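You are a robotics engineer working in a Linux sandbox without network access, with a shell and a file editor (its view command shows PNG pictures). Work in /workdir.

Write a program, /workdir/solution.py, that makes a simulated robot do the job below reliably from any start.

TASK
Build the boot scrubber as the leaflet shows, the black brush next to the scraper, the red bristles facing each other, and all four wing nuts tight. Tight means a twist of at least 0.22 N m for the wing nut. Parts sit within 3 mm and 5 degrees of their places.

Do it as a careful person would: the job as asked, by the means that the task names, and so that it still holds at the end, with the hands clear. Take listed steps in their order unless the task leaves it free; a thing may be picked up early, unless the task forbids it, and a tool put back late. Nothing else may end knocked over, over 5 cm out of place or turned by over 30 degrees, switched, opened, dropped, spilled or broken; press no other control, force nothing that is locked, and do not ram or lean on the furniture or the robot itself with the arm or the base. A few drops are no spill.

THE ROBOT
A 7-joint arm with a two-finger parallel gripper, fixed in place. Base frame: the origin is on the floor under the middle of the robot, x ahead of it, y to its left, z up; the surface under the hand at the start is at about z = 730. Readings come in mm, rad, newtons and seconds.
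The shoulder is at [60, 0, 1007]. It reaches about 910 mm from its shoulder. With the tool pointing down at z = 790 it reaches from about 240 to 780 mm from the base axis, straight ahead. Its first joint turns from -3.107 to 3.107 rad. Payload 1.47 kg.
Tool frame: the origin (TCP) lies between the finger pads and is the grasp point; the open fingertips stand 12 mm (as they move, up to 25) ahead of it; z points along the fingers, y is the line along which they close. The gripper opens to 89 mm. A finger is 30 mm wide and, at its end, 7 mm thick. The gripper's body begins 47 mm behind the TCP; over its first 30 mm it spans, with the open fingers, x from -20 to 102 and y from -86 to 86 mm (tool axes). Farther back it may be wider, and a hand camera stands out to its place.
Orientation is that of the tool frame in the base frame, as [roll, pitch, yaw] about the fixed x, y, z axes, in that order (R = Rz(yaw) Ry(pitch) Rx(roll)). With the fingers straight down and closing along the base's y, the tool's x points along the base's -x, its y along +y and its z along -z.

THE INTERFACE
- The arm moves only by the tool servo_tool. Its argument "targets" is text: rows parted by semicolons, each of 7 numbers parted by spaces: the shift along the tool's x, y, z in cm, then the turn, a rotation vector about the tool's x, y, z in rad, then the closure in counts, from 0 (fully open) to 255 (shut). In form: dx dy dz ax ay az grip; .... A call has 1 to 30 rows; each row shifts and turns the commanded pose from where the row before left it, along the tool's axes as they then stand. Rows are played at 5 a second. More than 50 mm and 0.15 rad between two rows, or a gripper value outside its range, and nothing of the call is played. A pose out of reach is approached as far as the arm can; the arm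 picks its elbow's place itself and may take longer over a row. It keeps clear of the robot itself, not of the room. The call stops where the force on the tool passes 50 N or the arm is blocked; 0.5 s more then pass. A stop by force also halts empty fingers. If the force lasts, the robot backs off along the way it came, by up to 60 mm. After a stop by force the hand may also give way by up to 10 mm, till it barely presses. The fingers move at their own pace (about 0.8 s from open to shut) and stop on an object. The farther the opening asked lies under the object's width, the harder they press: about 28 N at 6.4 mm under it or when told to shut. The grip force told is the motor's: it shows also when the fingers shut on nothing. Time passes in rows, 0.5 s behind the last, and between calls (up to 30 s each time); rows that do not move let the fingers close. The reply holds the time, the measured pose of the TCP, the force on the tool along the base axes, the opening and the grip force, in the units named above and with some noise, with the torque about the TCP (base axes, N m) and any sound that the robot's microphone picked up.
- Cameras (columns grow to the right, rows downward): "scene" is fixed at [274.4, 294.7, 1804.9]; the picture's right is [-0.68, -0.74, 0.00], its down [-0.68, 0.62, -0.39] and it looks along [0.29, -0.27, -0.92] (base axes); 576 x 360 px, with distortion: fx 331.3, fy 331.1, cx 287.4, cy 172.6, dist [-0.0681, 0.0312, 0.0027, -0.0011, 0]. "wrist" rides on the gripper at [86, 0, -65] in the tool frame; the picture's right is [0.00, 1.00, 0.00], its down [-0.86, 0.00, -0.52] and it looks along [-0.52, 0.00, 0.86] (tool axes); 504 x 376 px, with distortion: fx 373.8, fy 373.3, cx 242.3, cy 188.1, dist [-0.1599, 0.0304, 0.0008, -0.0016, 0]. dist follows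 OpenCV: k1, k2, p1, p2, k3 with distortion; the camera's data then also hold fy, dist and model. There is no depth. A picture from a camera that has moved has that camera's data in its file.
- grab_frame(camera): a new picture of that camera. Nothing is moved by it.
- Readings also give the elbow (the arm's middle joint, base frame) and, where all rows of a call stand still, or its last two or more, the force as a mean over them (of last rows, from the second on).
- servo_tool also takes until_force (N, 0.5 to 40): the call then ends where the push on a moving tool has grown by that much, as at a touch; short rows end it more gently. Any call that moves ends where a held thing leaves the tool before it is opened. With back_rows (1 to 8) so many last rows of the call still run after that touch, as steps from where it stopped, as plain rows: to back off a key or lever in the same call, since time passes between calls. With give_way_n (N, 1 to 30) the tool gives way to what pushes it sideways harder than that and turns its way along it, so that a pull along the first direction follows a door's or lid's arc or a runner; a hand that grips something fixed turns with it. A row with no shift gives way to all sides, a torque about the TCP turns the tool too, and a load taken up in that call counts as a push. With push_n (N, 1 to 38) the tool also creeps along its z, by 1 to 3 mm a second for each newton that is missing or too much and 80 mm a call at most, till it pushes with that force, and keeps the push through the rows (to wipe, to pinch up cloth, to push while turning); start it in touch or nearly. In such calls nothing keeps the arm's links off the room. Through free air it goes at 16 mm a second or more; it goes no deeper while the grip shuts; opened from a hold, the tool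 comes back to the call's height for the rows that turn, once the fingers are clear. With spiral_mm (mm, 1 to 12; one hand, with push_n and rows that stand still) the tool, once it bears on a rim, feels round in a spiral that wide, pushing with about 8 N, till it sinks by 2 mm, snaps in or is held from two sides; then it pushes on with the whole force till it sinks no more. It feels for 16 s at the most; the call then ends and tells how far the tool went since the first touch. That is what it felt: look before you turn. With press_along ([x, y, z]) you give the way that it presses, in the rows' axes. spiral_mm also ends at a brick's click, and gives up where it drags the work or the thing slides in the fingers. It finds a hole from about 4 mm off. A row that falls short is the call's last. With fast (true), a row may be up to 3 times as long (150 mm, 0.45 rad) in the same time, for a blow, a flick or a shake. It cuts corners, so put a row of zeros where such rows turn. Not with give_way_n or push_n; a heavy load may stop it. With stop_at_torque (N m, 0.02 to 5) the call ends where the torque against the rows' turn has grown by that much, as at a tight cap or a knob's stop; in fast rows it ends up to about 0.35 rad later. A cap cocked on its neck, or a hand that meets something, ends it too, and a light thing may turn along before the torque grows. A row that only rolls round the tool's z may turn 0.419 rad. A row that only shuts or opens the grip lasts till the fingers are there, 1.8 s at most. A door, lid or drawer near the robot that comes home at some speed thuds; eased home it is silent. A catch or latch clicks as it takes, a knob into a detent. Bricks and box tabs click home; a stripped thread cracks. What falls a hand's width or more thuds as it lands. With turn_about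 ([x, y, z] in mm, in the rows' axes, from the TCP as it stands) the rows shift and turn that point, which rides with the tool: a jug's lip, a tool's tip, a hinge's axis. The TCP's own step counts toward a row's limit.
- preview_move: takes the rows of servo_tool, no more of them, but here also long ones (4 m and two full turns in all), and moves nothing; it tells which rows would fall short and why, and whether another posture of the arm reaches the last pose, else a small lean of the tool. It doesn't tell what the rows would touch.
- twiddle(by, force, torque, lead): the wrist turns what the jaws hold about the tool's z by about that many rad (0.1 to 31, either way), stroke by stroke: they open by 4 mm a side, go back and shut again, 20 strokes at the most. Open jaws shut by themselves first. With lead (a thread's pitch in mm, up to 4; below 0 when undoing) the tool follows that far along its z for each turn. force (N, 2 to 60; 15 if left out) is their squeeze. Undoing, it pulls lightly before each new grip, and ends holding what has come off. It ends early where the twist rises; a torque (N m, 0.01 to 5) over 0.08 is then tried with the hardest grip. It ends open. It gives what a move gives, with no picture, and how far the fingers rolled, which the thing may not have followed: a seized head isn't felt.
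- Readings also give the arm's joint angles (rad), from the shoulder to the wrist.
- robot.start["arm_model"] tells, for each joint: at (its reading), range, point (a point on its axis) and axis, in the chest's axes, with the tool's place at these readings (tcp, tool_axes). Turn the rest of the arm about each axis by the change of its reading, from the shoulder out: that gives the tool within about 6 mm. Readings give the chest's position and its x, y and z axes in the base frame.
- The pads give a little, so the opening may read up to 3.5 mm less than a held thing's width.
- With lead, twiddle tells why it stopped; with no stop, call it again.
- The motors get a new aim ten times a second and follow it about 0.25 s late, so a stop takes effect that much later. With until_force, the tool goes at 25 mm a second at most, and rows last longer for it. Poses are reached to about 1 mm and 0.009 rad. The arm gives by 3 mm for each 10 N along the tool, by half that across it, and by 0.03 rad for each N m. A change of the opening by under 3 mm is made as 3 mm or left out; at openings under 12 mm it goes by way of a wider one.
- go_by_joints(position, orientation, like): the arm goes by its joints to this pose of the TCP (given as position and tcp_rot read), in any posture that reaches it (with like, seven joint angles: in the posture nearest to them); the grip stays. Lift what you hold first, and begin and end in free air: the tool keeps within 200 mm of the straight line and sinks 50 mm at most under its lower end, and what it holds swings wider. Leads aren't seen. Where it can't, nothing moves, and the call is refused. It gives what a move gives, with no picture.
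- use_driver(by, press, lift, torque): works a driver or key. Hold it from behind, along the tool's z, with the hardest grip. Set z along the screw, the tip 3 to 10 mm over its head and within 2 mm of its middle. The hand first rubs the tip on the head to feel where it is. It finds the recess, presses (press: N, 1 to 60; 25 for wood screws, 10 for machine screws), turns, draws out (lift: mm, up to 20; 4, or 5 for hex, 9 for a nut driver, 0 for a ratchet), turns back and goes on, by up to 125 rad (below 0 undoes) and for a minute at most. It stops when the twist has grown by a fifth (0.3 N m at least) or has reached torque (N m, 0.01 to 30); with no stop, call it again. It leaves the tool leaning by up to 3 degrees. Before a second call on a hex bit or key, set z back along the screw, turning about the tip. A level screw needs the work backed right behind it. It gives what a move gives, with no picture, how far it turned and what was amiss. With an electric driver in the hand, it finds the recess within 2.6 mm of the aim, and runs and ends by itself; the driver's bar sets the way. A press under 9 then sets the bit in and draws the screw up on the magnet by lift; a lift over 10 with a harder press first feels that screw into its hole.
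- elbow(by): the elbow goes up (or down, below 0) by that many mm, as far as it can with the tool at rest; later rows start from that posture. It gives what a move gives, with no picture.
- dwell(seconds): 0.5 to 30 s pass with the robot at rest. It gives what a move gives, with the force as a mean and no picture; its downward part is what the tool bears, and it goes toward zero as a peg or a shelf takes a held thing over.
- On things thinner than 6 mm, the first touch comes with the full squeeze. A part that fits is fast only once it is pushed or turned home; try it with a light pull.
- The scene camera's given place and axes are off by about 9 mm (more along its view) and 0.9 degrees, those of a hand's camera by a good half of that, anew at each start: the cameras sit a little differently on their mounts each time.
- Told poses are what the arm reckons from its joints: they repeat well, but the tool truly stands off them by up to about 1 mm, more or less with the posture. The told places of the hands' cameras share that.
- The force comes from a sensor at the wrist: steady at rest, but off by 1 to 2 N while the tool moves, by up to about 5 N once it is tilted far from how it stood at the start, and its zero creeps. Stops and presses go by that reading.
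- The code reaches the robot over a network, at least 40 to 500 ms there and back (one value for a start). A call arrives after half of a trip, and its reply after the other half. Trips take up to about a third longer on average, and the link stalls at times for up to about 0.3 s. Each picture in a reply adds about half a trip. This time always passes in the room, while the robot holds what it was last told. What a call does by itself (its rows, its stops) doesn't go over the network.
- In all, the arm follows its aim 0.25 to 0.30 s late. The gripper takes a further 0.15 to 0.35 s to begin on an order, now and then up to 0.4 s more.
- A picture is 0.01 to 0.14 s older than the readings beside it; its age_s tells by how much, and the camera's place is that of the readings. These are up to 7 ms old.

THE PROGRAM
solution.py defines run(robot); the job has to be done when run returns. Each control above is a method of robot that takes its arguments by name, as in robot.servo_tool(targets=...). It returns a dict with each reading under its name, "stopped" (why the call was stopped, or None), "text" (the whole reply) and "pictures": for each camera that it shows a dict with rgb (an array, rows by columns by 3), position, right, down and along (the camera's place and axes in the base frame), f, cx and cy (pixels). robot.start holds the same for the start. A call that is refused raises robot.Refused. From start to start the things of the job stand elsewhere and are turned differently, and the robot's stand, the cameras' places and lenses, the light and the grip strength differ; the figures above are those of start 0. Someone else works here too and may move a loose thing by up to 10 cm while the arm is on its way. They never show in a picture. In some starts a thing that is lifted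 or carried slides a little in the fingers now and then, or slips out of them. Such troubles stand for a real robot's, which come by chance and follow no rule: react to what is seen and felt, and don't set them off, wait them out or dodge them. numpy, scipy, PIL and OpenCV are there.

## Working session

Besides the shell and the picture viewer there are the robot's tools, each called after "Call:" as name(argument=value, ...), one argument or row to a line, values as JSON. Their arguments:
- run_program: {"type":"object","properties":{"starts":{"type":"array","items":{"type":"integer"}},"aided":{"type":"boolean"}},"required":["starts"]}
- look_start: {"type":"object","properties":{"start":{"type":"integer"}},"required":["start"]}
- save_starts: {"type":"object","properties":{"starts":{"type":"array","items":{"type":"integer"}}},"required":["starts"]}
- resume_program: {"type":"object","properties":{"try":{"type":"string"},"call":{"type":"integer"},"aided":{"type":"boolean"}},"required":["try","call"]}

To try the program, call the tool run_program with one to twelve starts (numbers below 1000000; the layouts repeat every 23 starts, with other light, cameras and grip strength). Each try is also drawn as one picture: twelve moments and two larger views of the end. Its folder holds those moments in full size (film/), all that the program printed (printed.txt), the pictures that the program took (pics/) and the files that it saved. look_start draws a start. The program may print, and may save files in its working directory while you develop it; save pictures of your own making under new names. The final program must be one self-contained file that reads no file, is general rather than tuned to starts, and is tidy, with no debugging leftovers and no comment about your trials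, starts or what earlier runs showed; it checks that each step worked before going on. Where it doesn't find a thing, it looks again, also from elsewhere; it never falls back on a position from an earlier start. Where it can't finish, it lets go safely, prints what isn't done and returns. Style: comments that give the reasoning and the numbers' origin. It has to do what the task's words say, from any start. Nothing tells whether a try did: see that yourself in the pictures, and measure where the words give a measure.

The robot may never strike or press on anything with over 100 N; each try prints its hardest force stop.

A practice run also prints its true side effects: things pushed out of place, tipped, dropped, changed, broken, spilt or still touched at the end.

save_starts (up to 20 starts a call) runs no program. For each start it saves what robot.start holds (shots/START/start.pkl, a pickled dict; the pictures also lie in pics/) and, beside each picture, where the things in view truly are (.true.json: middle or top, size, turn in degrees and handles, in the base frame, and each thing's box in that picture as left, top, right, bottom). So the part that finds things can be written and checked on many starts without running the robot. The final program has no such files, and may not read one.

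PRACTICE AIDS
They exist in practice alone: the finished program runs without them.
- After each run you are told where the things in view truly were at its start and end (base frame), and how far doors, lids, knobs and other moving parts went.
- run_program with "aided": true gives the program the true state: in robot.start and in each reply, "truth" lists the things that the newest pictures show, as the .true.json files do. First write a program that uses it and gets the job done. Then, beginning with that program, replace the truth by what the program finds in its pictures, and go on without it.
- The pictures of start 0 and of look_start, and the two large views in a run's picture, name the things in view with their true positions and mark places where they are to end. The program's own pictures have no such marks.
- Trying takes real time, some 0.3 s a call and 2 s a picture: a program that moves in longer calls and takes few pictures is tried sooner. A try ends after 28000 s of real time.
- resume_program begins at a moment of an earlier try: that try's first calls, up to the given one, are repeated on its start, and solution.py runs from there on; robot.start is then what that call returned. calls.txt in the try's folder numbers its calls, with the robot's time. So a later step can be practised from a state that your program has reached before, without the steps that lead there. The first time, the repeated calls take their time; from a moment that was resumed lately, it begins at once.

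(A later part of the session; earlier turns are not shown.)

```bash
cd /workdir/dev; cat p5_arm.py; sed -n 1,200p p6_plan.py
```

```text
# ----------------------------------------------------------------------------------------
# The arm
# ----------------------------------------------------------------------------------------
STRETCH = 639.0    # shoulder to wrist; the elbow is straight, and locks, at about 645
MOST_FOLDED = 2.75    # rad at the elbow with the fingers pointing outward; beyond it the wrist nears the arm's own foot
FULLY_OPEN = 89.0
STILL = np.zeros(6)


class Trouble(Exception):
    """A step did not work, and has to be begun anew."""


class GiveUp(Exception):
    """The job cannot be finished."""


def pointing(yaw, tilt=0.0):
    """Fingers down with the camera towards `yaw`, then tilted so that the camera rises."""
    return turn(Z, yaw) @ turn(Y, -tilt) @ turn(X, 180)


def rolling(angle):
    """Steps that roll the hand about its axis; a row may roll by 0.419 rad."""
    count = int(abs(angle) / 0.41) + 1
    return [np.r_[0, 0, 0, 0, 0, angle / count]] * count


class Kinematics:
    def __init__(self, start):
        model, chest = start["arm_model"], pose(start["chest position"], np.array(start["chest axes"]).T)
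        self.home, self.limits = np.array(model["at"]), np.array(model["range"])
        self.points, self.axes = carry(chest, model["point"]), unit(np.array(model["axis"]) @ chest[:3, :3].T)
        self.tool = chest @ pose(model["tcp"], rotation_of(vector_of(np.array(model["tool_axes"]).T)))
        self.shoulder = self.points[1]
        wrist = carry(inverse(self.tool), self.points[5])
        self.hand_length, self.wrist_offset = -wrist[2], np.hypot(*wrist[:2])

    def forward(self, joints):
        """The tool's pose, and a point on each joint's axis with its direction."""
        T, points, axes = np.eye(4), [], []
        for point, axis, angle in zip(self.points, self.axes, joints - self.home):
            points.append(T[:3, :3] @ point + T[:3, 3])
            axes.append(T[:3, :3] @ axis)
            R = rotation_of(axis * angle)
            T = T @ pose(point - R @ point, R)
        return T @ self.tool, np.array(points), np.array(axes)

    def stretch(self, T):
        """An estimate of the distance from shoulder to wrist, which lies beside the tool's axis."""
        flange = carry(inverse(T), self.shoulder) + self.hand_length * Z
        return np.hypot(np.hypot(*flange[:2]) - self.wrist_offset, flange[2])

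    def drawn_in(self, T):
        """The pose moved level towards the robot, as far as the reach needs."""
        inward = pose(2 * unit((self.shoulder - T[:3, 3]) * (1, 1, 0)))
        while self.stretch(T) > STRETCH - 9 and T[0, 3] > 300:
            T = inward @ T
        return T

    def solve(self, T, near=None, spare=0.0):
        """Joint angles for a pose with the elbow up, or None if it is not in reach with so many mm to spare."""
        if self.stretch(T) > STRETCH - spare + 5:
            return None
        wrist = carry(T, -self.hand_length * Z) - self.shoulder
        azimuth = np.arctan2(wrist[1], wrist[0])
        roll = azimuth - np.arctan2(T[0, 1], -T[1, 1])
        joints = np.array([azimuth, 0.4, 0, 1.5, 0, 1, roll] if near is None else near, float)
        for _ in range(40):
            reached, points, axes = self.forward(joints)
            error = np.r_[(T[:3, 3] - reached[:3, 3]) / 300, vector_of(T[:3, :3] @ reached[:3, :3].T)]
            J = np.vstack([np.cross(axes, reached[:3, 3] - points).T / 300, axes.T, 0.03 * np.eye(7)[2]])
            step = np.linalg.solve(J.T @ J + 1e-4 * np.eye(7), J.T @ np.r_[error, -0.03 * joints[2]])
            if np.linalg.norm(step) < 2e-3:
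                break
            joints += step * min(1, 0.4 / abs(step).max())
        if near is None:
            joints[6] = (joints[6] + np.pi) % (2 * np.pi) - np.pi
        margin = 0.08 + spare / 60
        inside = (joints > self.limits[:, 0] + margin).all() and (joints < self.limits[:, 1] - margin).all()
        stretched = np.linalg.norm(points[5] - self.shoulder) > STRETCH - spare or joints[3] < 0.5
        cramped = joints[3] > MOST_FOLDED - spare / 60 and T[:3, 2] @ unit(wrist * (1, 1, 0)) > 0.1
        return joints if inside and not stretched and not cramped and np.linalg.norm(error) < 2e-3 else None


class Arm:
    """The robot's controls, in terms of the tool poses that go with the hand camera's pictures."""

    def __init__(self, robot):
        self.robot, self.kinematics = robot, Kinematics(robot.start)
        self.mount, self.balance = STATED_MOUNT, np.ones(3)
        # The readings stand off those poses by a millimetre or two, which every picture measures.
        self.offsets, self.closure = [np.zeros(3)], 0
        self.take(robot.start)
        # The commanded pose, and whether it had to be guessed from the reading since the last move by the joints.
        self.aim, self.adrift = self.reading, False

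    def take(self, reply):
        self.reading = pose(reply["position"], Rotation.from_euler("xyz", reply["tcp_rot"]).as_matrix())
        self.joints, self.opening = np.array(reply["joint angles"]), reply["grip_width"]
        self.force, self.torque = np.array(reply["wrist_force"]), np.array(reply["wrist_torque"])
        self.squeeze, self.stopped = reply["gripper_force"], reply["stopped"]
        self.clock = reply["clock"]  #DEV

    @property
    def offset(self):
        return pose(np.mean(self.offsets[-6:], 0))

    @property
    def tool(self):
        return self.offset @ self.reading

    @property
    def target(self):
        """The commanded pose; unlike the reading it is free of the joints' play."""
        return self.offset @ self.aim

    def picture(self):
        view = View(self.robot.grab_frame(camera="wrist")["pictures"]["wrist"], self.opening, self.mount, self.balance)
        self.offsets.append(view.tool[:3, 3] - self.reading[:3, 3])
        keep(view)  #DEV
        return view

    def rows(self, steps, **options):
        """Play steps: shifts and turns (mm and rad, in the tool's axes), or openings. True if they ran to their end."""
        for first in range(0, len(steps), 30):
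            path, rows = [self.aim], []
            for step in steps[first:first + 30]:
                if np.isscalar(step):
                    self.set_opening(step)
                    step = STILL
                path += [nudged(path[-1], step * share) for share in (0.25, 0.5, 0.75, 1)]
                rows.append(" ".join(f"{value:.5f}" for value in (*step[:3] / 10, *step[3:])) + f" {self.closure}")
            self.take(self.robot.servo_tool(targets="; ".join(rows), **options))
            if self.stopped:    # the commanded pose is then as far along the rows as the tool got
                self.aim = min(path, key=lambda T: np.linalg.norm(step_between(T, self.reading) * (1, 1, 1, 50, 50, 50)))
            else:
                self.aim = path[-1]
            if np.linalg.norm((self.aim - self.reading)[:3, 3]) > 2.5 and "push_n" not in options: log('     astray', (self.reading - self.aim)[:3, 3], self.force, len(rows), options, bool(self.stopped))  #DEV
            if self.adrift or "push_n" in options or np.linalg.norm((self.aim - self.reading)[:3, 3]) > 18:
                self.aim, self.adrift = self.reading, True
            if self.stopped:
                return False
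        return True

    def steps_to(self, goal, pace, eased=True):
        """A straight way from the commanded pose, at most `pace` mm and 0.14 rad a row."""
        start = self.target
        way, twist = goal[:3, 3] - start[:3, 3], step_between(start, goal)[3:]
        count = int(max(np.linalg.norm(way) / pace, np.linalg.norm(twist) / 0.14) * (1.6 if eased else 1)) + 1
        shares = np.linspace(0, 1, count + 1)
        if eased:
            shares = (1 - np.cos(np.pi * shares)) / 2
        path = [pose(start[:3, 3] + way * s, start[:3, :3] @ rotation_of(twist * s)) for s in shares]
        return [step_between(a, b) for a, b in zip(path, path[1:])]

    def move(self, goal, pace=45, **options):
        """Go straight to a pose where nothing should be in the way."""
        if not self.rows(self.steps_to(goal, pace, eased=not options), **options):
            raise Trouble(f"a move was stopped ({self.stopped})")

    def feel(self, goal, force, pace=1.0):
        """Go straight towards a pose; True if a touch ended the move."""
        return not self.rows(self.steps_to(goal, pace, eased=False), until_force=force)

    def swing_to(self, goal, joints):
        """Go to a pose by the joints; False if the robot finds no way there."""
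        asked = inverse(self.offset) @ goal
        try:
            self.take(self.robot.go_by_joints(position=asked[:3, 3].tolist(), like=joints.tolist(),
                                              orientation=Rotation.from_matrix(asked[:3, :3]).as_euler("xyz").tolist()))
        except self.robot.Refused:
            log('   swing refused', goal[:3, 3], attitude(goal), self.joints.round(2).tolist(), joints.round(2).tolist())  #DEV
            return False
        self.aim, self.adrift = self.reading if self.stopped else asked, bool(self.stopped)
        if self.stopped:
            raise Trouble(f"a move was stopped ({self.stopped})")
        return True

    def set_opening(self, millimetres):
        """The fingers take up this opening during the next move."""
        self.closure = int(np.clip(round((FULLY_OPEN - millimetres) / 0.349), 0, 255))

    def grip(self, millimetres):
        self.rows([millimetres])
# ----------------------------------------------------------------------------------------
# Choosing grasps. The hand always comes and goes from above, so a map of heights tells
# whether there is room for it.
# ----------------------------------------------------------------------------------------
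RELEASE = 9.0    # mm by which the fingers open to let go
SCOOP_OPENING = 30.0    # leaves the upper fingertip 8 mm over a flat scraper whose edge the lower one is under
SPARE = 4.0    # mm of reach that a plan leaves for later corrections
WRIST_RADIUS = 55.0
FINGER_POINTS = [np.vstack([PADS[s].points[::2], BLADES[s].points[::2], KNUCKLES[s].points, skin(LINKS[s], 5), skin(ELBOWS[s], 5)])
                 for s in (0, 1)]
BODY_POINTS = np.vstack([skin(solid, 11) for solid in GRIPPER_BODY])
PAD_FACE = np.array([(x, 0, z) for x in np.linspace(-15, 15, 31) for z in np.linspace(-40, 0, 41)])


def finger_points(tool, opening):
    return np.vstack([carry(frame, points) for frame, points in zip(finger_frames(tool, opening), FINGER_POINTS)])


class Relief:
    CORNER, SHAPE = np.array([150.0, -850.0]), (950, 1700)    # one cell a millimetre

    def __init__(self, bodies, floor):
        self.heights, self.widened = np.full(self.SHAPE, floor, np.float32), {}
        for solid, T in bodies:
            corners = carry(T, solid.corners)[:, :2] - self.CORNER
            low, high = (np.clip(c, 0, self.SHAPE).astype(int) for c in (corners.min(0), corners.max(0) + 2))
            cells = np.stack(np.meshgrid(np.arange(low[0], high[0]), np.arange(low[1], high[1]), indexing="ij"), -1)
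            planes = solid.planes @ inverse(T)
            slope = np.where(abs(planes[:, 2]) < 1e-6, 1e-6, planes[:, 2])
            z = -((cells + self.CORNER) @ planes[:, :2].T + planes[:, 3]) / slope
            top, bottom = z[..., slope > 0].min(-1), z[..., slope < 0].max(-1)
            patch = self.heights[low[0]:high[0], low[1]:high[1]]
            np.maximum(patch, np.where(top > bottom, top, floor), out=patch)

    def under(self, points, margin):
        """The greatest height within `margin` mm of each point."""
        if margin not in self.widened:
            shape = cv2.MORPH_ELLIPSE if margin < 10 else cv2.MORPH_RECT
            self.widened[margin] = cv2.dilate(self.heights, cv2.getStructuringElement(shape, (2 * margin + 1,) * 2))
        i, j = np.clip(points[..., :2] - self.CORNER + 0.5, 0, np.array(self.SHAPE) - 1).astype(int).T
        return self.widened[margin][i, j].T

    def room(self, points, margin):
        return (points[:, 2] - self.under(points, margin)).min()

    def hand_room(self, tool, opening):
        """How far the hand could sink before its fingers touch, or its body comes within 5 mm of anything."""
        return min(self.room(finger_points(tool, opening), 2), self.room(carry(tool, BODY_POINTS), 6) - 5)


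# A way to hold a part: the tool's pose, the part's width there, and the opening to arrive with. With a
# `grounded` one the fingertips feel for the ground to get enough of the part. A `rough` one may shift the
# part as it closes, and is only good for laying it elsewhere.
Grasp = namedtuple("Grasp", "tool width opening cost grounded rough", defaults=(False, False))
# A grasp, and where the part is taken with it: its place in the scrubber, or a spot to be put down at.
Plan = namedtuple("Plan", "grasp goal final")
# A part that can't be gripped where it is gets pushed along the ground: the tool's first pose, its way from
# there, and the pose in which that should leave the part.
Shove = namedtuple("Shove", "tool way result")


def pinch(frame, yaw, tilt, width, low, high, roll=0, back=0):
    """The tool's pose that closes along the frame's y, with the pads centred on its heights from low to high."""
    hand = turn(X, roll) @ pointing(yaw, tilt)
    faces = np.vstack([carry(hand, PAD_FACE + s * (width / 2 + 8) * Y) for s in (-1, 1)])
    bottom = faces[:, 2].min()
    x = faces[faces[:, 2] - bottom <= high - low, 0].mean()
    y = np.tan(np.radians(roll)) * (bottom + (high - low) / 2)
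    return frame @ shift(-x, y, low - bottom) @ hand @ shift(back, 0, -fingertip(width))


def lean_of(part):
    """Degrees from standing as it is built in; a tube may stand on either end."""
    lean = degrees_between(part.T[:3, 2], Z)
    return min(lean, 180 - lean) if part.kind is TUBE else lean


def stood_up(part):
    """The pose of a part after it has righted itself."""
    axis = part.T[:3, 2]
    return pose(part.middle, rotation_of(swing(axis, Z * np.sign(axis[2]))) @ part.T[:3, :3]) @ pose(-part.kind.middle)


def level_frame(point, across):
    return pose(point) @ turn(Z, np.degrees(np.arctan2(-across[0], across[1])))


def grasps_of_long_part(part, ground):
    # Middle and width across, the heights for the fingertips, the highest that the pads can press on, and
    # the farthest grip from the middle.
    y, width, lows, high, farthest = {
        BROWN: (0, 40, (6, 11.5), 20, 54), BLACK: (0, 40, (6, 11.5), 20, 54), SCRAPER: (0, 4, (25, 32), 44, 18),
        SIDE: (13.5, 57, (12, 18), 31, 72), STRIP: (0, 28, (-3,), 3, 55), FLAT_SCRAPER: (-1.5, 44, (0,), 4, 18),
    # A fallen brush is held high, so that the lower finger stays off the ground when it is rolled back.
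    }.get(part.kind, (0, np.ptp(part.kind.corners[:, 1]), (23,), 34, 36))
    thin = part.kind in (STRIP, FLAT_SCRAPER)
    grounded = part.kind is FLAT_SCRAPER or thin and part.T[2, 3] - ground < 5
    offsets = range(-farthest, farthest + 1, 11 if part.kind is STRIP else 18)
    for offset, yaw, tilt in itertools.product(offsets, (0, 180), range(-30, 31, 5)):
        frame, cost = part.T @ shift(offset, y), abs(tilt) + 0.4 * abs(offset) + 0.8 * max(0, abs(offset) - 36)
        for room, extra in ((18, 0), (10, 15)):
            if abs(tilt) <= (5 if thin else 30):
                for low in lows:
                    yield Grasp(pinch(frame, yaw, tilt, width, 0 if grounded else low, high), width, width + room,
                                cost + extra + 5 * (low - lows[0]), grounded)
            if part.kind is STRIP and abs(tilt) <= 5 and not grounded:
                # Beside a built-in side brush there is only room for a hand that leans away from it.
                for roll in (-11, -8, -5, 5, 8, 11):
                    low = -3 - 0.45 * abs(roll) - 0.2 * abs(tilt)
                    yield Grasp(pinch(frame, yaw, tilt, width, low, 3 - low, roll), width, width + room,
                                cost + extra + 4 * abs(roll) + 2 * abs(tilt))
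        if part.kind in (BROWN, BLACK) and lean_of(part) < 5 and tilt % 10 == 0 and abs(offset) <= 36:
            # Beyond the reach of an upright hand, it leans sideways and takes the brush by its edges.
            for roll in (-32, -26, -20, -14, -8, 8, 14, 20, 26, 32):
                yield Grasp(pinch(frame, yaw, tilt, 44, 2.5, 30, roll), 44, 70, 100 + cost + 2 * abs(roll), rough=True)


def grasps_of_tube(part, ground):
    if lean_of(part) < 45:
        frame = part.T if part.T[2, 2] > 0 else part.T @ TUBE.twins[1]
        for yaw, tilt, room in itertools.product(range(0, 360, 15), (0, 10, 20), (18, 10)):
            yield Grasp(pinch(frame @ turn(Z, yaw - heading(frame)), 0, tilt, 20, 20, 36), 20, 20 + room, tilt + 18 - room)
    else:
        axis = part.T[:3, 2]
        for way, tilt, room in itertools.product((-1, 1), (-25, -20, -15, 0, 20), (18, 10)):
            # The end towards the camera will be its top, and is held so that the fingers stay off the ground then.
            frame = level_frame(part.middle + 5 * way * axis, np.cross(Z, way * axis))
            yield Grasp(pinch(frame, 0, tilt, 20, -8, 2), 20, 20 + room, abs(tilt + 22) + 18 - room)
    yield from rough_grasps(part, ground)


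def grasps_of_nut(part, ground):
    if lean_of(part) < 25:
        # Flat on both wings, just above the boss.
        for yaw, tilt in itertools.product((0, 180), (0, 3, -3, 6, -6, 9, -9)):
            yield Grasp(pinch(part.T, yaw, tilt, 3, 11.5, 20), 3, 18, 2 * abs(tilt))
    tips = carry(part.T, WING_TIPS)
    span = tips[1] - tips[0]
    if abs(span[2]) < 22 and lean_of(part) > 25:
        # From wing tip to wing tip. One of them lies on the ground, so the pads' whole edge has to.
        width, depth = np.hypot(*span[:2]) + 1, tips[:, 2].min() - tips[:, 2].mean() - 5
        for yaw, skew, back, room in itertools.product((0, 180), (0, -10, 10), (9, 0, -9), (12, 7)):
            frame = level_frame(tips.mean(0), span) @ turn(Z, skew)
            yield Grasp(pinch(frame, yaw, 0, width, depth, 5, back=back), width, width + room,
                        30 + 2 * abs(skew) + 12 - room + (9 - back) / 2, grounded=True)
    yield from rough_grasps(part, ground)


def rough_grasps(part, ground):
    """Any level pinch that gets a small part out of a tight place."""
    points = carry(part.T, part.kind.filling + part.kind.middle)
    flattest = part.T[:3, 2] if abs(part.T[2, 2]) < 0.7 else part.T[:3, 0]
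    bottom, top = max(points[:, 2].min(), ground) + 1.5, points[:, 2].max()
    for yaw, skew in itertools.product((0, 90, 180, 270), (0, -15, 15, -30, 30)):
        frame = level_frame(part.middle * (1, 1, 0), flattest) @ turn(Z, yaw + skew)
        x, y, z = carry(inverse(frame), points).T
        for back, low in itertools.product((0, -8, 8, -13, 13), np.arange(bottom, top - 5, 3.5)[:5]):
            beside, pressed = y[(abs(x - back) < 17) & (z > low - 2)], y[(abs(x - back) < 13) & (z > low + 2.5)]
            if len(pressed) > 0.2 * len(points) and np.ptp(pressed) > np.ptp(beside) - 3:
                width, middle = np.ptp(pressed) + 1, (pressed.min() + pressed.max()) / 2
                tool = frame @ shift(back, middle, low + fingertip(width)) @ pointing(0)
                yield Grasp(tool, width, width + 12, 100 + abs(skew) + abs(back) + 3 * (low - bottom), rough=True)


class Planner:
    # How far a part may be let go above its seat: the rest of its way is guided.
    DROP = {BROWN: 5.5, BLACK: 5.5, SCRAPER: 3, TUBE: 16, SIDE: 6, STRIP: 9, NUT: 2}

    def __init__(self, scene, kinematics, part, tool, failed=()):
        """`tool` is where the hand is now, and `failed` are its poses in the grasps that came to nothing."""
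        self.scene, self.kinematics, self.part, self.tool, self.failed = scene, kinematics, part, tool, failed
        self.floor = scene.board[2, 3] + TABLE_TOP
        self.bodies = (scene.standing(but=part) + [(solid, scene.base) for solid in BASE_FLATS]
                       + [(solid, scene.board) for solid in BOARD_FLATS])
        self.others, self.everything = Relief(self.bodies, self.floor), Relief(self.bodies + part.bodies, self.floor)

    def reachable(self, tool, spare=SPARE):
        """Whether the arm can take a pose, and rise from it: the last joint turns on the way, and may run out."""
        kinematics = self.kinematics
        joints = kinematics.solve(tool, spare=spare)
        if joints is None or self.others.room(kinematics.forward(joints)[1][5:], 45) < WRIST_RADIUS:
            return False
        above = kinematics.drawn_in(shift(z=max(40, self.scene.base[2, 3] + 160 - tool[2, 3])) @ tool)
        return kinematics.solve(above, joints, spare / 2) is not None

    def grasps(self, rough):
        """The ways in which the hand can get at the part, cheapest first."""
        part, found = self.part, []
        source = {TUBE: grasps_of_tube, NUT: grasps_of_nut}.get(part.kind, grasps_of_long_part)
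        for grasp in source(part, self.scene.ground(part.middle)):
            if grasp.rough and not rough and part.kind.small:
                break
            if grasp.rough != rough or self.kinematics.stretch(grasp.tool) > STRETCH - SPARE:
                continue
            room = min(self.everything.hand_room(grasp.tool, grasp.opening), self.others.hand_room(grasp.tool, grasp.width))
            if grasp.grounded and -6.5 < room < 1:
                grasp = grasp._replace(tool=shift(z=-room) @ grasp.tool)
                if not self.gets_enough(grasp):
                    continue
            elif room < 1:
```

```bash
cd /workdir/dev; sed -n 200,401p p6_plan.py
```

```text
            elif room < 1:
                continue
            else:
                grasp = grasp._replace(grounded=False)
            narrow = self.everything.room(finger_points(grasp.tool, grasp.opening), 5) < -2
            failures = sum(np.linalg.norm(step_between(T, grasp.tool) / (8, 8, 8, 0.15, 0.15, 0.15)) < 1 for T in self.failed)
            if failures < 2:
                found.append(grasp._replace(cost=grasp.cost + 25 * narrow + 20 * failures))
        found.sort(key=lambda grasp: grasp.cost + self.detour(grasp.tool))
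        return list(itertools.islice((grasp for grasp in found if self.reachable(grasp.tool)), 40))

    def detour(self, tool):
        """Keeps the choice from flitting between grasps that are about as good as each other."""
        angle = np.degrees(np.linalg.norm(step_between(self.tool, tool)[3:]))
        return min(angle, 12) + angle / 30

    def gets_enough(self, grasp):
        """Whether the pads of a grounded grasp reach down to the edges that they are to press on."""
        held = inverse(grasp.tool) @ self.part.T
        along = inverse(held)[0, 3]
        edges = WING_TIPS if self.part.kind is NUT else [(along, s * grasp.width / 2, 0.8) for s in (-1, 1)]
        return carry(held, edges)[:, 2].max() < fingertip(grasp.width) + 0.7

    def drop(self, tool, width):
        """How far above its seat a part has to be let go for the hand to have room."""
        return max(0, -min(self.others.hand_room(tool, width), self.others.hand_room(tool, width + RELEASE)))

    def can_build_in(self, held, width, goal, spare=SPARE):
        tool = goal @ inverse(held)
        if degrees_between(tool[:3, 2], -Z) > 35 or self.kinematics.stretch(tool) > STRETCH - spare:
            return False
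        hover = shift(z=self.scene.base[2, 3] + ENTRY[self.part.kind] + 15 - goal[2, 3]) @ tool
        return (self.drop(tool, width) <= self.DROP[self.part.kind] + (SPARE - spare) / 2
                and self.reachable(tool, spare) and self.reachable(hover, spare))

    def ways_in(self, held, width, seats):
        """The poses at its seats which the part can be given when it is held so, handiest first."""
        kind = self.part.kind
        spins = [turn(Z, angle) for angle in range(0, 360, 15)] if kind.small else [AS_IS]
        goals = [seat @ spin @ twin for seat in seats for spin in spins for twin in kind.twins[:1 if kind is NUT else 2]]
        goals.sort(key=lambda goal: self.awkwardness(goal @ inverse(held)) + np.linalg.norm(goal[:3, 3] - self.part.middle) / 4)
        return (goal for goal in goals if self.can_build_in(held, width, goal))

    def awkwardness(self, tool):
        """Degrees by which the camera is turned from pointing away from the robot."""
        return degrees_between(tool[:3, 0] * (1, 1, 0), (tool[:3, 3] - self.kinematics.shoulder) * (1, 1, 0))

    def free_spots(self):
        """A few level places with room all round, near the robot and within the board's width."""
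        spots = carry(self.scene.board, [(x, y, 0) for x in range(-300, -120, 15) for y in range(-300, 301, 20)])
        spots[:, 2] = self.scene.ground(spots)
        reach = 40 if self.part.kind.small else int(self.part.kind.radius) + 12
        level = self.others.under(spots, reach) < spots[:, 2] + 1
        level &= np.all([self.scene.ground(spots + 0.8 * reach * way) == spots[:, 2] for way in COMPASS], 0)
        for kind in filter(self.scene.missing, self.scene.last_seen):    # what is lost from sight may still lie there
            level &= np.linalg.norm(spots - self.scene.last_seen[kind], axis=1) > reach + kind.radius
        handy, chosen = self.part.middle * (0, 0.7, 0) + 480 * X, []
        for spot in sorted(spots[level], key=lambda spot: np.linalg.norm((spot - handy)[:2])):
            if all(np.linalg.norm(spot - other) > 15 + 10 * len(chosen) for other in chosen):    # ever farther apart
                chosen.append(spot)
        return chosen

    def unhandiness(self, goal, held, lean):
        """Degrees by which a way of putting the part down is off the one that suits the next grasp best."""
        if self.part.kind.small and lean > 45:    # the camera has to be on the side of its top for standing it up
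            return self.awkwardness(goal @ turn(Y, -90))
        # A side brush only goes in one way round, so it is laid crosswise, to be taken from either end.
        return abs(self.awkwardness(goal @ inverse(held)) - 90 * (self.part.kind is SIDE))

    def ways_down(self, held, width, spots, leans):
        """Poses on the spots in which the held part can be put down, leaning by one of the given angles."""
        kind, current = self.part.kind, self.part.T
        up = -Z if kind is TUBE and (held[0, 2] < 0 if lean_of(self.part) > 45 else current[2, 2] < 0) else Z
        righting = swing(current[:3, :3] @ up, Z)
        if lean_of(self.part) > 150:    # on its head: over about the line of closing, so that the camera rises
            righting = np.linalg.norm(righting) * (current @ inverse(held))[:3, 1]
        for lean, spot in itertools.product(leans, spots):
            if abs(lean - lean_of(self.part)) < 1 and np.linalg.norm((spot - self.part.middle)[:2]) < 45:
                continue    # that would change nothing
            rotation = pose(rotation=rotation_of(righting - unit(righting) * np.radians(lean)) @ current[:3, :3])
            if kind in FALLEN_BRUSHES:
                rotation = turn(X, -lean)
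            goals = []
            for yaw in range(0, 360, 20):
                goal = turn(Z, yaw) @ rotation
                corners = carry(goal, kind.corners)
                goals.append(pose(spot - (*carry(goal, kind.middle)[:2], corners[:, 2].min())) @ goal)
            for goal in sorted(goals, key=lambda goal: self.unhandiness(goal, held, lean)):
                tool = goal @ inverse(held)
                if tool[2, 0] < -0.7:    # the camera would be under the fingers
                    return
                if self.drop(tool, width) < 1.5 and self.reachable(tool):
                    yield goal

    def ways_onto_brushes(self, held, width):
        """Poses for the flat scraper on the built-in brushes, its top edge beyond their ends and its weight 8 mm within."""
        goals = [self.scene.base @ shift(np.mean(POCKETS_X[:2]), 0, BRISTLE_TOP) @ turn(Z, yaw) @ shift(y=47) for yaw in (0, 180)]
        for goal in sorted(goals, key=lambda goal: abs(goal[1, 3])):
            if self.reachable(goal @ inverse(held)) and self.scoop(goal):
                yield goal

    def scoop(self, lying):
        """The tool's poses for putting a finger under that edge and lifting it, and the scraper's pose after that."""
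        flat, edge = lying @ FLAT_SCRAPER.proper_pose, (0, 2, 44)
        for lean, yaw in itertools.product((40, 45, 50), (0, 180)):
            leaning = flat @ turn(X, lean)
            last = pinch(leaning, yaw, 0, 4, 30, 44)
            under = pose(carry(flat, edge) - carry(leaning, edge) - (SCOOP_OPENING / 2 - 6) * leaning[:3, 1]) @ last
            tools = [under @ shift(z=-25), under, last]
            if self.others.hand_room(tools[0], SCOOP_OPENING) > 1 and all(map(self.reachable, tools)):
                return tools, leaning
        return None

    def leans(self, rough):
        """The leans to put the part down at: the first ones leave it standing, the last only lay it elsewhere."""
        lean = lean_of(self.part)
        if self.part.kind in FALLEN_BRUSHES:    # it topples onto its next face from about 40 degrees
            return [(52, 47)]
        if not self.part.kind.small or lean < 25:
            return [(0,), (lean,)]
        if lean > 150:
            return [(lean - 60, lean - 45, lean - 30)]
        if rough or self.part.kind is TUBE:
            return [(0, 5), (lean,)][rough:]
        # A nut stands up by itself from 45 degrees. From the tops of its wings, at 120, it goes by way of its side.
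        return [(15, 20, 25), (30, 35), (min(lean, 90),)]

    def slid(self, contact, way):
        """The part's pose after a point of it has been pushed along a way, or None if that way is not free."""
        part, kind, ground = self.part, self.part.kind, self.scene.ground
        inner = np.vstack([solid.points for solid in kind.solids])
        inner -= 3 * np.sign(inner - kind.middle)
        floors = ground(carry(part.T, [kind.middle] if kind.small else kind.corners))
        T, contact = part.T, carry(inverse(part.T), contact)
        for _ in range(10):    # the friction under it acts at about half its radius; the fingers don't slide on it
            middle = carry(T, kind.middle)
            lever = np.cross(Z, carry(T, contact) - middle) / (kind.radius / 2)
            drift = np.linalg.solve(np.eye(3) + np.outer(lever, lever), way / 10)
            T = pose(middle + drift, rotation_of(Z * (lever @ drift) / (kind.radius / 2))) @ pose(-middle) @ T
            if self.others.under(carry(T, inner), 0).max() > floors.max() + 1:
                return None
        if ground(carry(T, kind.corners)).min() < floors.min():    # it would fall off the board
            return None
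        return T if kind.small else self.scene.settled(kind, T, np.zeros(2))

    def pushing(self, contact, way):
        """The tool's pose behind a point of the part, from which the tips of the shut fingers can push it along a way."""
        ahead, heights = unit(way), carry(self.part.T, self.part.kind.corners)[:, 2]
        # The fingertips lead: fingers that leaned over the part would tip it up.
        for tilt, (half, sense) in itertools.product(range(0, 46, 5), ((0, 1), (180, -1))):
            hand = pointing(np.degrees(np.arctan2(ahead[1], ahead[0])) + half, sense * tilt)
            tips = carry(hand, [(x, 0, fingertip(0)) for x in (-15, 15)])
            hand = pose(contact * (1, 1, 0) - tips[np.argmax(tips @ ahead)] * (1, 1, 0) - tips[:, 2].min() * Z) @ hand
            for height in np.arange(heights.min() + 2, heights.max() - np.ptp(tips[:, 2]) - 4, 3):
                tools = (pose(height * Z - ahead * back) @ hand for back in range(0, 45, 3))
                tool = next((T for T in tools if self.everything.hand_room(T, 0) > 1), None)
                if tool is not None:
                    path = [pose(ahead * s) @ tool for s in np.linspace(-4, np.linalg.norm(way) + 5, 10)]
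                    if all(self.others.hand_room(T, 0) > 1 for T in path) and self.reachable(path[0]) and self.reachable(path[-1]):
                        return path[0]
        return None

    def shove(self):
        """The shortest shove that leaves the part where the hand can get at it. Pushed near an end, a long part swivels."""
        part, kind = self.part, self.part.kind
        start, everything = part.T, self.everything
        if kind.small:
            pushes = [(part.middle, turn(Z, yaw)[:3, 0]) for yaw in range(0, 360, 45)]
        else:
            (_, low, _), (end, high, _) = kind.corners.min(0), kind.corners.max(0)
            pushes = [(carry(start, (x, y, kind.middle[2])), turn(Z, heading(start) + yaw)[:3, 0])
                      for x in (end - 16, 16 - end, 0) for y, yaw in ((low, 90), (high, -90))]
        for distance, (contact, ahead) in itertools.product((30, 45, 60, 80), pushes):
            result = self.slid(contact, distance * ahead)
            if result is None:
                continue
            part.T = result
            self.everything = Relief(self.bodies + part.bodies, self.floor)
            handy = any(grasp.cost < 45 for grasp in self.grasps(rough=False))
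            part.T, self.everything = start, everything
            tool = self.pushing(contact, distance * ahead) if handy else None
            if tool is not None:
                return Shove(tool, (distance + 9) * ahead, result)
        return None

    def plan(self, seats):
        """Straight into a seat if that can be done, else by way of a free spot, else a shove; None if nothing helps."""
        grasps = self.grasps(rough=False)
        kind = self.part.kind
        for grasp in grasps if lean_of(self.part) < 25 and kind is kind.proper else []:
            for goal in self.ways_in(inverse(grasp.tool) @ self.part.T, grasp.width, seats):
                return Plan(grasp, goal, True)
        if kind is FLAT_SCRAPER:
            goals = ((grasp, goal) for grasp in grasps for goal in self.ways_onto_brushes(inverse(grasp.tool) @ self.part.T, grasp.width))
            return next((Plan(grasp, goal, False) for grasp, goal in goals), None) or self.shove()
        spots = self.free_spots()
        for rough in (False, True):
            grasps = self.grasps(rough) if rough else grasps
            for leans, grasp in itertools.product(self.leans(rough), grasps[:8]):
                for goal in self.ways_down(inverse(grasp.tool) @ self.part.T, grasp.width, spots, leans):
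                    return Plan(grasp, goal, False)
        return None if kind is SCRAPER else self.shove()
```

```bash
cd /workdir/dev; sed -n 1,330p p7_job.py
```

```text
# ----------------------------------------------------------------------------------------
# The job
# ----------------------------------------------------------------------------------------
PITCH = 1.25    # M8
TIGHT = 0.36    # N m: well over the 0.22 asked for, whatever the sensor's noise of about 0.02
# A nut is turned like a key: the fingers stand 13 mm apart round its wings, clear of the 8 mm stud, so the
# wings have 0.35 rad of play each way. Opened to 47 mm the fingers pass round the wings' 39.
KEY_SLOT, KEY_PLAY, KEY_FREE = 13.0, 0.35, 47.0
# The fingertips' height over a nut's foot: for turning it, and for pinching its wings above the stud's end.
KEY_HEIGHT, PINCH_HEIGHT = 12.5, STUD_TOP - NUT_SEAT + 1.6
# The leaflet's steps: the kind of part, and its seats in the base's frame.
STEPS = [
    (BROWN, [shift(x) @ turn(Z, 90) for x in POCKETS_X[:0:-1]]),
    (BLACK, [shift(POCKETS_X[0]) @ turn(Z, 90)]),
    (SCRAPER, [shift(SLOT_X) @ turn(Z, 90)]),
    (TUBE, [shift(x, y) for x, y in STUDS]),
    (SIDE, [shift(12, y, BRUSH_SEAT) @ turn(Z, 180 if y > 0 else 0) for y in STUDS_Y]),
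    (STRIP, [shift(12, y, STRIP_SEAT) for y in STUDS_Y]),
    (NUT, [shift(x, y, THREAD_START) for x, y in STUDS]),
]
# The height of each long part in its middle, where it is pressed home.
TOPS = {BROWN: BRISTLE_TOP, BLACK: BRISTLE_TOP, SCRAPER: 44.0, SIDE: 34.0, STRIP: 3.0}
# A hole takes its stud from about 1 mm off, and the arm is true to about as much; so these aims are tried in turn.
AIMS = [(0, 0), (-1.2, 0), (1.2, 0), (0, -1.2), (0, 1.2), (-1.2, -1.2), (1.2, 1.2), (-1.2, 1.2), (1.2, -1.2), (-2.4, 0), (2.4, 0)]
HAND_CORNERS = np.vstack([solid.corners for solid in GRIPPER_BODY] + [box((-15, 15), (-52, 52), (0, 24)).corners])


class Hand:
    """Moving about over the kit, and looking at it."""

    def __init__(self, robot):
        self.arm = Arm(robot)
        self.kinematics = self.arm.kinematics
        # Over the tallest thing, a nut on its stud (101 mm), with 12 mm to spare.
        self.safe_height = ROUGH_PLATE_HEIGHT + 113
        # What is in the fingers, its pose in the tool frame, its width there, and the pose it was taken from.
        self.part = self.held = self.width = self.origin = None

    def lowest(self, tool):
        points = HAND_CORNERS if self.part is None else np.vstack([HAND_CORNERS, carry(self.held, self.part.kind.corners)])
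        return carry(tool, points)[:, 2].min()

    def raised(self, tool, height):
        """The pose from which all of the hand and its load is above `height`, drawn in as far as the reach needs."""
        return self.kinematics.drawn_in(shift(z=max(0, height - self.lowest(tool))) @ tool)

    def rise(self, height=None):
        goal = self.raised(self.arm.target, height or self.safe_height)
        if goal[2, 3] > self.arm.target[2, 3] + 1:
            self.arm.move(goal)

    def way_is_clear(self, first, last):
        for joints in np.linspace(first, last, 16):
            tool, points, _ = self.kinematics.forward(joints)
            if min(self.lowest(tool), points[5:, 2].min() - WRIST_RADIUS) < self.safe_height - 6:
                return False
        return True

    def cross_to(self, goal):
        """Up, and over everything to above the goal."""
        arm, solve = self.arm, self.kinematics.solve
        posture = solve(goal)
        for extra in (0, 20, 45, 80, 130) if posture is not None else ():
            start, end = (self.raised(T, self.safe_height + extra) for T in (arm.target, goal))
            first, last = solve(start, arm.joints), solve(end, posture)
            first = arm.joints if first is None else first
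            if last is None or not self.way_is_clear(first, last):
                continue
            self.rise(self.safe_height + extra)
            if abs(last - first).max() < 0.3 and not arm.adrift:
                return arm.move(end)
            # A long swing that is refused may still be made in parts.
            if arm.swing_to(end, last) or all(arm.swing_to(self.kinematics.forward(joints)[0], joints)
                                              for joints in np.linspace(first, last, 4)[1:]):
                return
            arm.adrift = False
        raise Trouble("no clear way was found")

    def picture(self):
        view = self.arm.picture()
        if self.part is not None:
            view.load = [(solid, view.tool @ self.held) for solid in self.part.kind.solids]
        return view

    def bearing(self, point):
        return np.degrees(np.arctan2(point[1], point[0] - self.kinematics.shoulder[0]))

    def look_at(self, point, distance, turned=0, tilts=(25, 31, 15, 40, 5)):
        """A picture with the point in its middle; `turned` is the camera's bearing, from pointing away from the robot."""
        for more, aside, tilt in itertools.product((0, 30, 60), (turned, turned / 2, 0, 35, -35), tilts):
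            tool = pointing(self.bearing(point) + aside, tilt)
            tool = placed(tool, point - carry(tool @ self.arm.mount, (distance + more) * Z))
            if self.lowest(tool) > self.safe_height - 4 and self.kinematics.solve(tool) is not None:
                self.cross_to(tool)
                return self.picture()
        return None

    def look_round(self, point, distance, bearings, opening=FULLY_OPEN, **options):
        self.arm.set_opening(opening if self.part is None else 0)
        views = [view for view in (self.look_at(point, distance, turned, **options) for turned in bearings) if view]
        if not views:
            raise Trouble("the camera cannot be brought there")
        return views


class Job(Hand):
    def __init__(self, robot):
        super().__init__(robot)
        LOG['arm'] = self.arm  #DEV
        self.scene, self.base_in_doubt = None, False
        self.intended, self.failed = [], []    # the tool's pose in the grasp that is under way, and in those that went wrong

    # -- Finding the base and the parts --

    def find_base(self):
        arm = self.arm
        # The arm may be in any posture, so it first brings its elbow up, well over everything.
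        ready = shift(480, 0, self.safe_height + 140) @ pointing(0)
        self.rise(self.safe_height + 80)
        arm.swing_to(ready, self.kinematics.solve(ready))
        for x, y in ((640, 0), (640, 220), (640, -220), (480, 0), (480, 250), (480, -250)):
            views = self.look_round(np.array([x, y, ROUGH_PLATE_HEIGHT]), 370, (0,), tilts=(31, 20, 40))
            arm.balance = colour_balance(views[0])
            views[0].set_balance(arm.balance)
            for base in plates_in(views[0])[:2]:
                # From several sides and with several openings, so that camera and base can be told apart.
                for turned, opening in ((100, 40), (-100, FULLY_OPEN), (-30, 15)):
                    views += self.look_round(base[:3, 3], 290, (turned,), opening, tilts=(10, 20, 31))
                arm.mount, base = calibrate(views, base)
                value, _ = contrast([PLATE_OUTLINE], base, views, [finger_bodies(v.tool, v.opening) for v in views])
                log('base', base[:3, 3], heading(base), value, 'mount', six(step_between(STATED_MOUNT, arm.mount)))  #DEV
                if value > 0.65:
                    self.scene, self.safe_height = Scene(base), base[2, 3] + 113
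                    pickle.dump((arm.mount, arm.balance, base), open('calibration.pkl', 'wb'))  #DEV
                    return views
        raise Trouble("the base was not found")

    def check_base(self):
        """After a bump, see where the base is. True if it has moved."""
        before = self.scene.base
        if self.base_in_doubt:
            self.scene.follow_base(self.look_round(self.scene.base[:3, 3], 330, (0, 80, -80)))
            log('   base checked', self.scene.base_rating[0], six(self.scene.base_rating[1]))  #DEV
            self.base_in_doubt = False
        return self.scene.base is not before

    def take_in(self, views, least=CONVINCING):
        self.scene.forget_what_has_gone(views)
        known = list(self.scene.parts)  #DEV
        self.scene.search(views, least)
        for p in self.scene.parts:  #DEV
            if p not in known: log('   found', desc(p), p.value, true_of(p, views[-1]))  #DEV
        note(views[-1], self.scene.parts)  #DEV

    def look_over(self, x, y, distance=340, turned=0):
        """A picture of a place given in the board's frame."""
        self.arm.set_opening(FULLY_OPEN)
        return self.look_at(carry(self.scene.board, (x, y, BOARD_TOP)), distance, turned, tilts=(31, 40, 20, 10, 0))

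    def survey(self, earlier):
        views = [self.look_over(x, y) for x, y in ((50, 280), (-170, 280), (-170, -280), (50, -280))]
        self.take_in(earlier + [view for view in views if view])

    def search_for(self, kind):
        """Look round where it was last seen, then all over the table, and again from other sides."""
        grid = [(x, y) for y in (-280, 0, 280, 430, -430) for x in (50, -150, -300)]
        last = self.scene.last_seen.get(kind)
        if last is not None:
            last = carry(inverse(self.scene.board), last)[:2]
            grid = [last] + sorted(grid, key=lambda spot: np.linalg.norm(spot - last))
        earlier = []
        for turned, least in ((0, CONVINCING), (70, 0.6), (-70, STILL_THERE)):
            for x, y in grid:
                view = self.look_over(x, y, 300, turned)
                if view:
                    earlier = earlier[-1:] + [view]
                    self.take_in(earlier, least)
                if self.scene.loose(kind):
                    return
        raise GiveUp(f"no loose {kind.name} was found")

    # -- Taking a part --

    def close_in(self, part, seats):
        """Bring the open fingers over a part, look at it from there, and return the plan that still holds."""
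        arm, scene, views = self.arm, self.scene, []
        if part.kind.small or part.tries > 1:
            views = self.look_round(part.middle, 245, ((0,), (60, -60), (-100, 0), (100, 0))[(part.tries - 1) % 4])
        elif part.kind in (BROWN, BLACK):    # from straight above only one ragged end shows, so first look broadside
            views = self.look_round(part.middle, 245, ((heading(part.T) - self.bearing(part.middle)) % 180 - 90,))
        for _ in range(5):
            if views:
                if not scene.confirm(part, views[-2:]):
                    log('   not confirmed', views[-1].n, desc(part), part.value, true_of(part, views[-1])); note(views[-1], [part])  #DEV
                    scene.forget(part)
                    self.take_in(views[-1:])
                    raise Trouble("it is not where it was")
                log('   seen', views[-1].n, desc(part), part.value, true_of(part, views[-1]))  #DEV
                self.take_in(views[-1:])
            plan = Planner(scene, self.kinematics, part, arm.target, self.failed).plan(seats)
            if plan is None:
                raise Trouble("the hand cannot get at it")
            if isinstance(plan, Shove):
                if len(views) > 1:
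                    return plan
                views += self.look_round(part.middle, 245, (60,))
                continue
            grasp = plan.grasp
            self.intended = [grasp.tool]
            above = self.raised(grasp.tool, carry(part.T, part.kind.corners)[:, 2].max() + 15)
            arm.set_opening(grasp.opening)
            off = step_between(arm.target, above)
            if views and np.linalg.norm(off[:3]) < 15 and np.linalg.norm(off[3:]) < 0.4:
                if np.linalg.norm(off * (1, 1, 0, 30, 30, 30)) > 3:
                    arm.move(above)
                log('   plan', 'final' if plan.final else 'stage', attitude(grasp.tool), 'w', grasp.width, grasp.opening, 'cost', grasp.cost, 'grounded' * grasp.grounded, 'rough' * grasp.rough, '->', plan.goal[:3, 3], attitude(plan.goal @ inverse(part.T) @ grasp.tool))  #DEV
                return plan
            self.cross_to(above)
            arm.move(above)
            views.append(self.picture())
        raise Trouble("its pose would not settle")

    def descend(self, tool, opening):
        arm = self.arm
        if abs(arm.opening - opening) > 3:
            arm.grip(opening)
        if arm.feel(tool, 6, 5) and arm.tool[2, 3] > tool[2, 3] + 3:
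            raise Trouble("the fingers met something")

    def push(self, part, shove):
        arm = self.arm
        log('   shove', attitude(shove.tool), shove.tool[:3, 3], shove.way)  #DEV
        arm.set_opening(0)
        self.cross_to(shove.tool)
        arm.move(self.raised(shove.tool, carry(part.T, part.kind.corners)[:, 2].max() + 15))
        self.descend(shove.tool, 0)
        arm.feel(pose(shove.way) @ shove.tool, 7, 2.5)
        log('     pushed', (arm.tool - shove.tool)[:3, 3], arm.force, arm.stopped)  #DEV
        part.T = shove.result
        arm.move(pose(-8 * unit(shove.way)) @ arm.target)
        self.rise()

    def close_on(self, width, tolerance):
        self.arm.grip(0)
        if self.arm.opening < 1.5 or abs(self.arm.opening - width) > tolerance:
            raise Trouble(f"the fingers closed to {self.arm.opening:.1f} mm")

    def take(self, part, grasp):
        arm = self.arm
        self.descend(shift(z=5 if grasp.grounded else 0) @ grasp.tool, grasp.opening)
        if grasp.grounded:
            arm.feel(shift(z=-5) @ grasp.tool, 3)
        self.close_on(grasp.width, 20 if grasp.rough else 2 if grasp.width < 5 else 3.5)
        log('   grip', arm.opening, 'off', six(step_between(grasp.tool, arm.tool))[:3], 'f', arm.force)  #DEV
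        # Closing centres the part between the pads; in the other two directions it stays where it was.
        held = inverse(grasp.tool) @ part.T
        held[:3, 3] -= step_between(grasp.tool, arm.tool)[:3] * (1, 0, 1)
        if part.kind in (BROWN, BLACK):    # pads that lean on a brush roll it about half way square to themselves
            middle = pose(carry(held, part.kind.middle))
            held = middle @ pose(rotation=rotation_of(swing(held[:3, 1], Y * np.sign(held[1, 1])) / 2)) @ inverse(middle) @ held
        self.part, self.held, self.width, self.origin = part, held, arm.opening, part.T

    def has_turned(self):
        """Whether the held part has gone into the fingers another way, so that they have closed further."""
        return self.arm.opening < self.width - min(4, self.width / 2)

    def measure_in_hand(self, view):
        """Follow a slide of the held part; False if the picture leaves its pose in doubt."""
        if self.arm.opening < 1.5:
            raise Trouble("it has slipped out")
        held = None if self.has_turned() else pose_in_hand(self.part.kind, self.held, view)
        log_hand(self, view, held)  #DEV
        if held is not None:
            self.held = held
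        return held is not None

    def let_go(self):
        self.part.T = self.arm.tool @ self.held
        self.arm.grip(self.arm.opening + RELEASE)
        self.part = None

    # -- Putting it down, or building it in --

    def put_down(self, goal):
        arm, part = self.arm, self.part
        self.cross_to(goal @ inverse(self.held))
        leeway = 22 if self.measure_in_hand(self.picture()) else 22 + part.kind.radius / 2    # it may hang lower than it did
        tool = goal @ inverse(self.held)
        arm.move(self.raised(shift(z=leeway) @ tool, 0))
        if not arm.feel(shift(z=4) @ tool, 4, 4):
            arm.feel(shift(z=-8) @ tool, 3)
        log('   put down dz', arm.tool[2, 3] - tool[2, 3], arm.stopped is not None)  #DEV
        self.let_go()
        if part.kind in FALLEN_BRUSHES:    # it leans on the lower finger, and topples as that is drawn out
            arm.move(arm.target @ shift(z=-40), 8)
            self.scene.forget(part)
        self.rise()
        if part.kind.small and lean_of(part) < 45:
            part.T = (self.scene.resting_poses(part.kind, stood_up(part)) + [part.T])[0]

    def scoop_up(self, part):
        """Take the scraper by its faces from where it overhangs the brushes."""
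        arm = self.arm
        way = Planner(self.scene, self.kinematics, part, arm.target).scoop(part.T)
        if way is None:
            raise Trouble("the hand cannot get under it")
        (behind, under, last), leaning = way
        arm.set_opening(SCOOP_OPENING)
        self.cross_to(behind)
        arm.move(self.raised(behind, part.T[2, 3] + 15))
        for tool in (behind, under):
            self.descend(tool, SCOOP_OPENING)
        arm.feel(last, 6, 3)
        self.close_on(4, 2)
        log('   scooped', arm.opening, 'f', arm.force)  #DEV
        part.kind, part.T = SCRAPER, leaning
        self.part, self.held, self.width, self.origin = part, inverse(last) @ leaning, arm.opening, leaning

    def enter(self, seated, way):
        """Lower the part from over its seat till it is guided. `seated` is the tool's pose at the end, `way` mm under that."""
        arm, kind = self.arm, self.part.kind
        mouth = shift(z=way) @ seated

        def is_in():    # told by the reading: far out, the arm gives by a millimetre a newton before a touch ends a move
            return arm.tool[2, 3] < mouth[2, 3] - 3.5

        if arm.feel(shift(z=3) @ mouth, 5, 5):
            log('   too high', arm.tool[2, 3] - mouth[2, 3], 'f', arm.force)  #DEV
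            return False
        arm.feel(shift(z=-6.5) @ mouth, 3)
```

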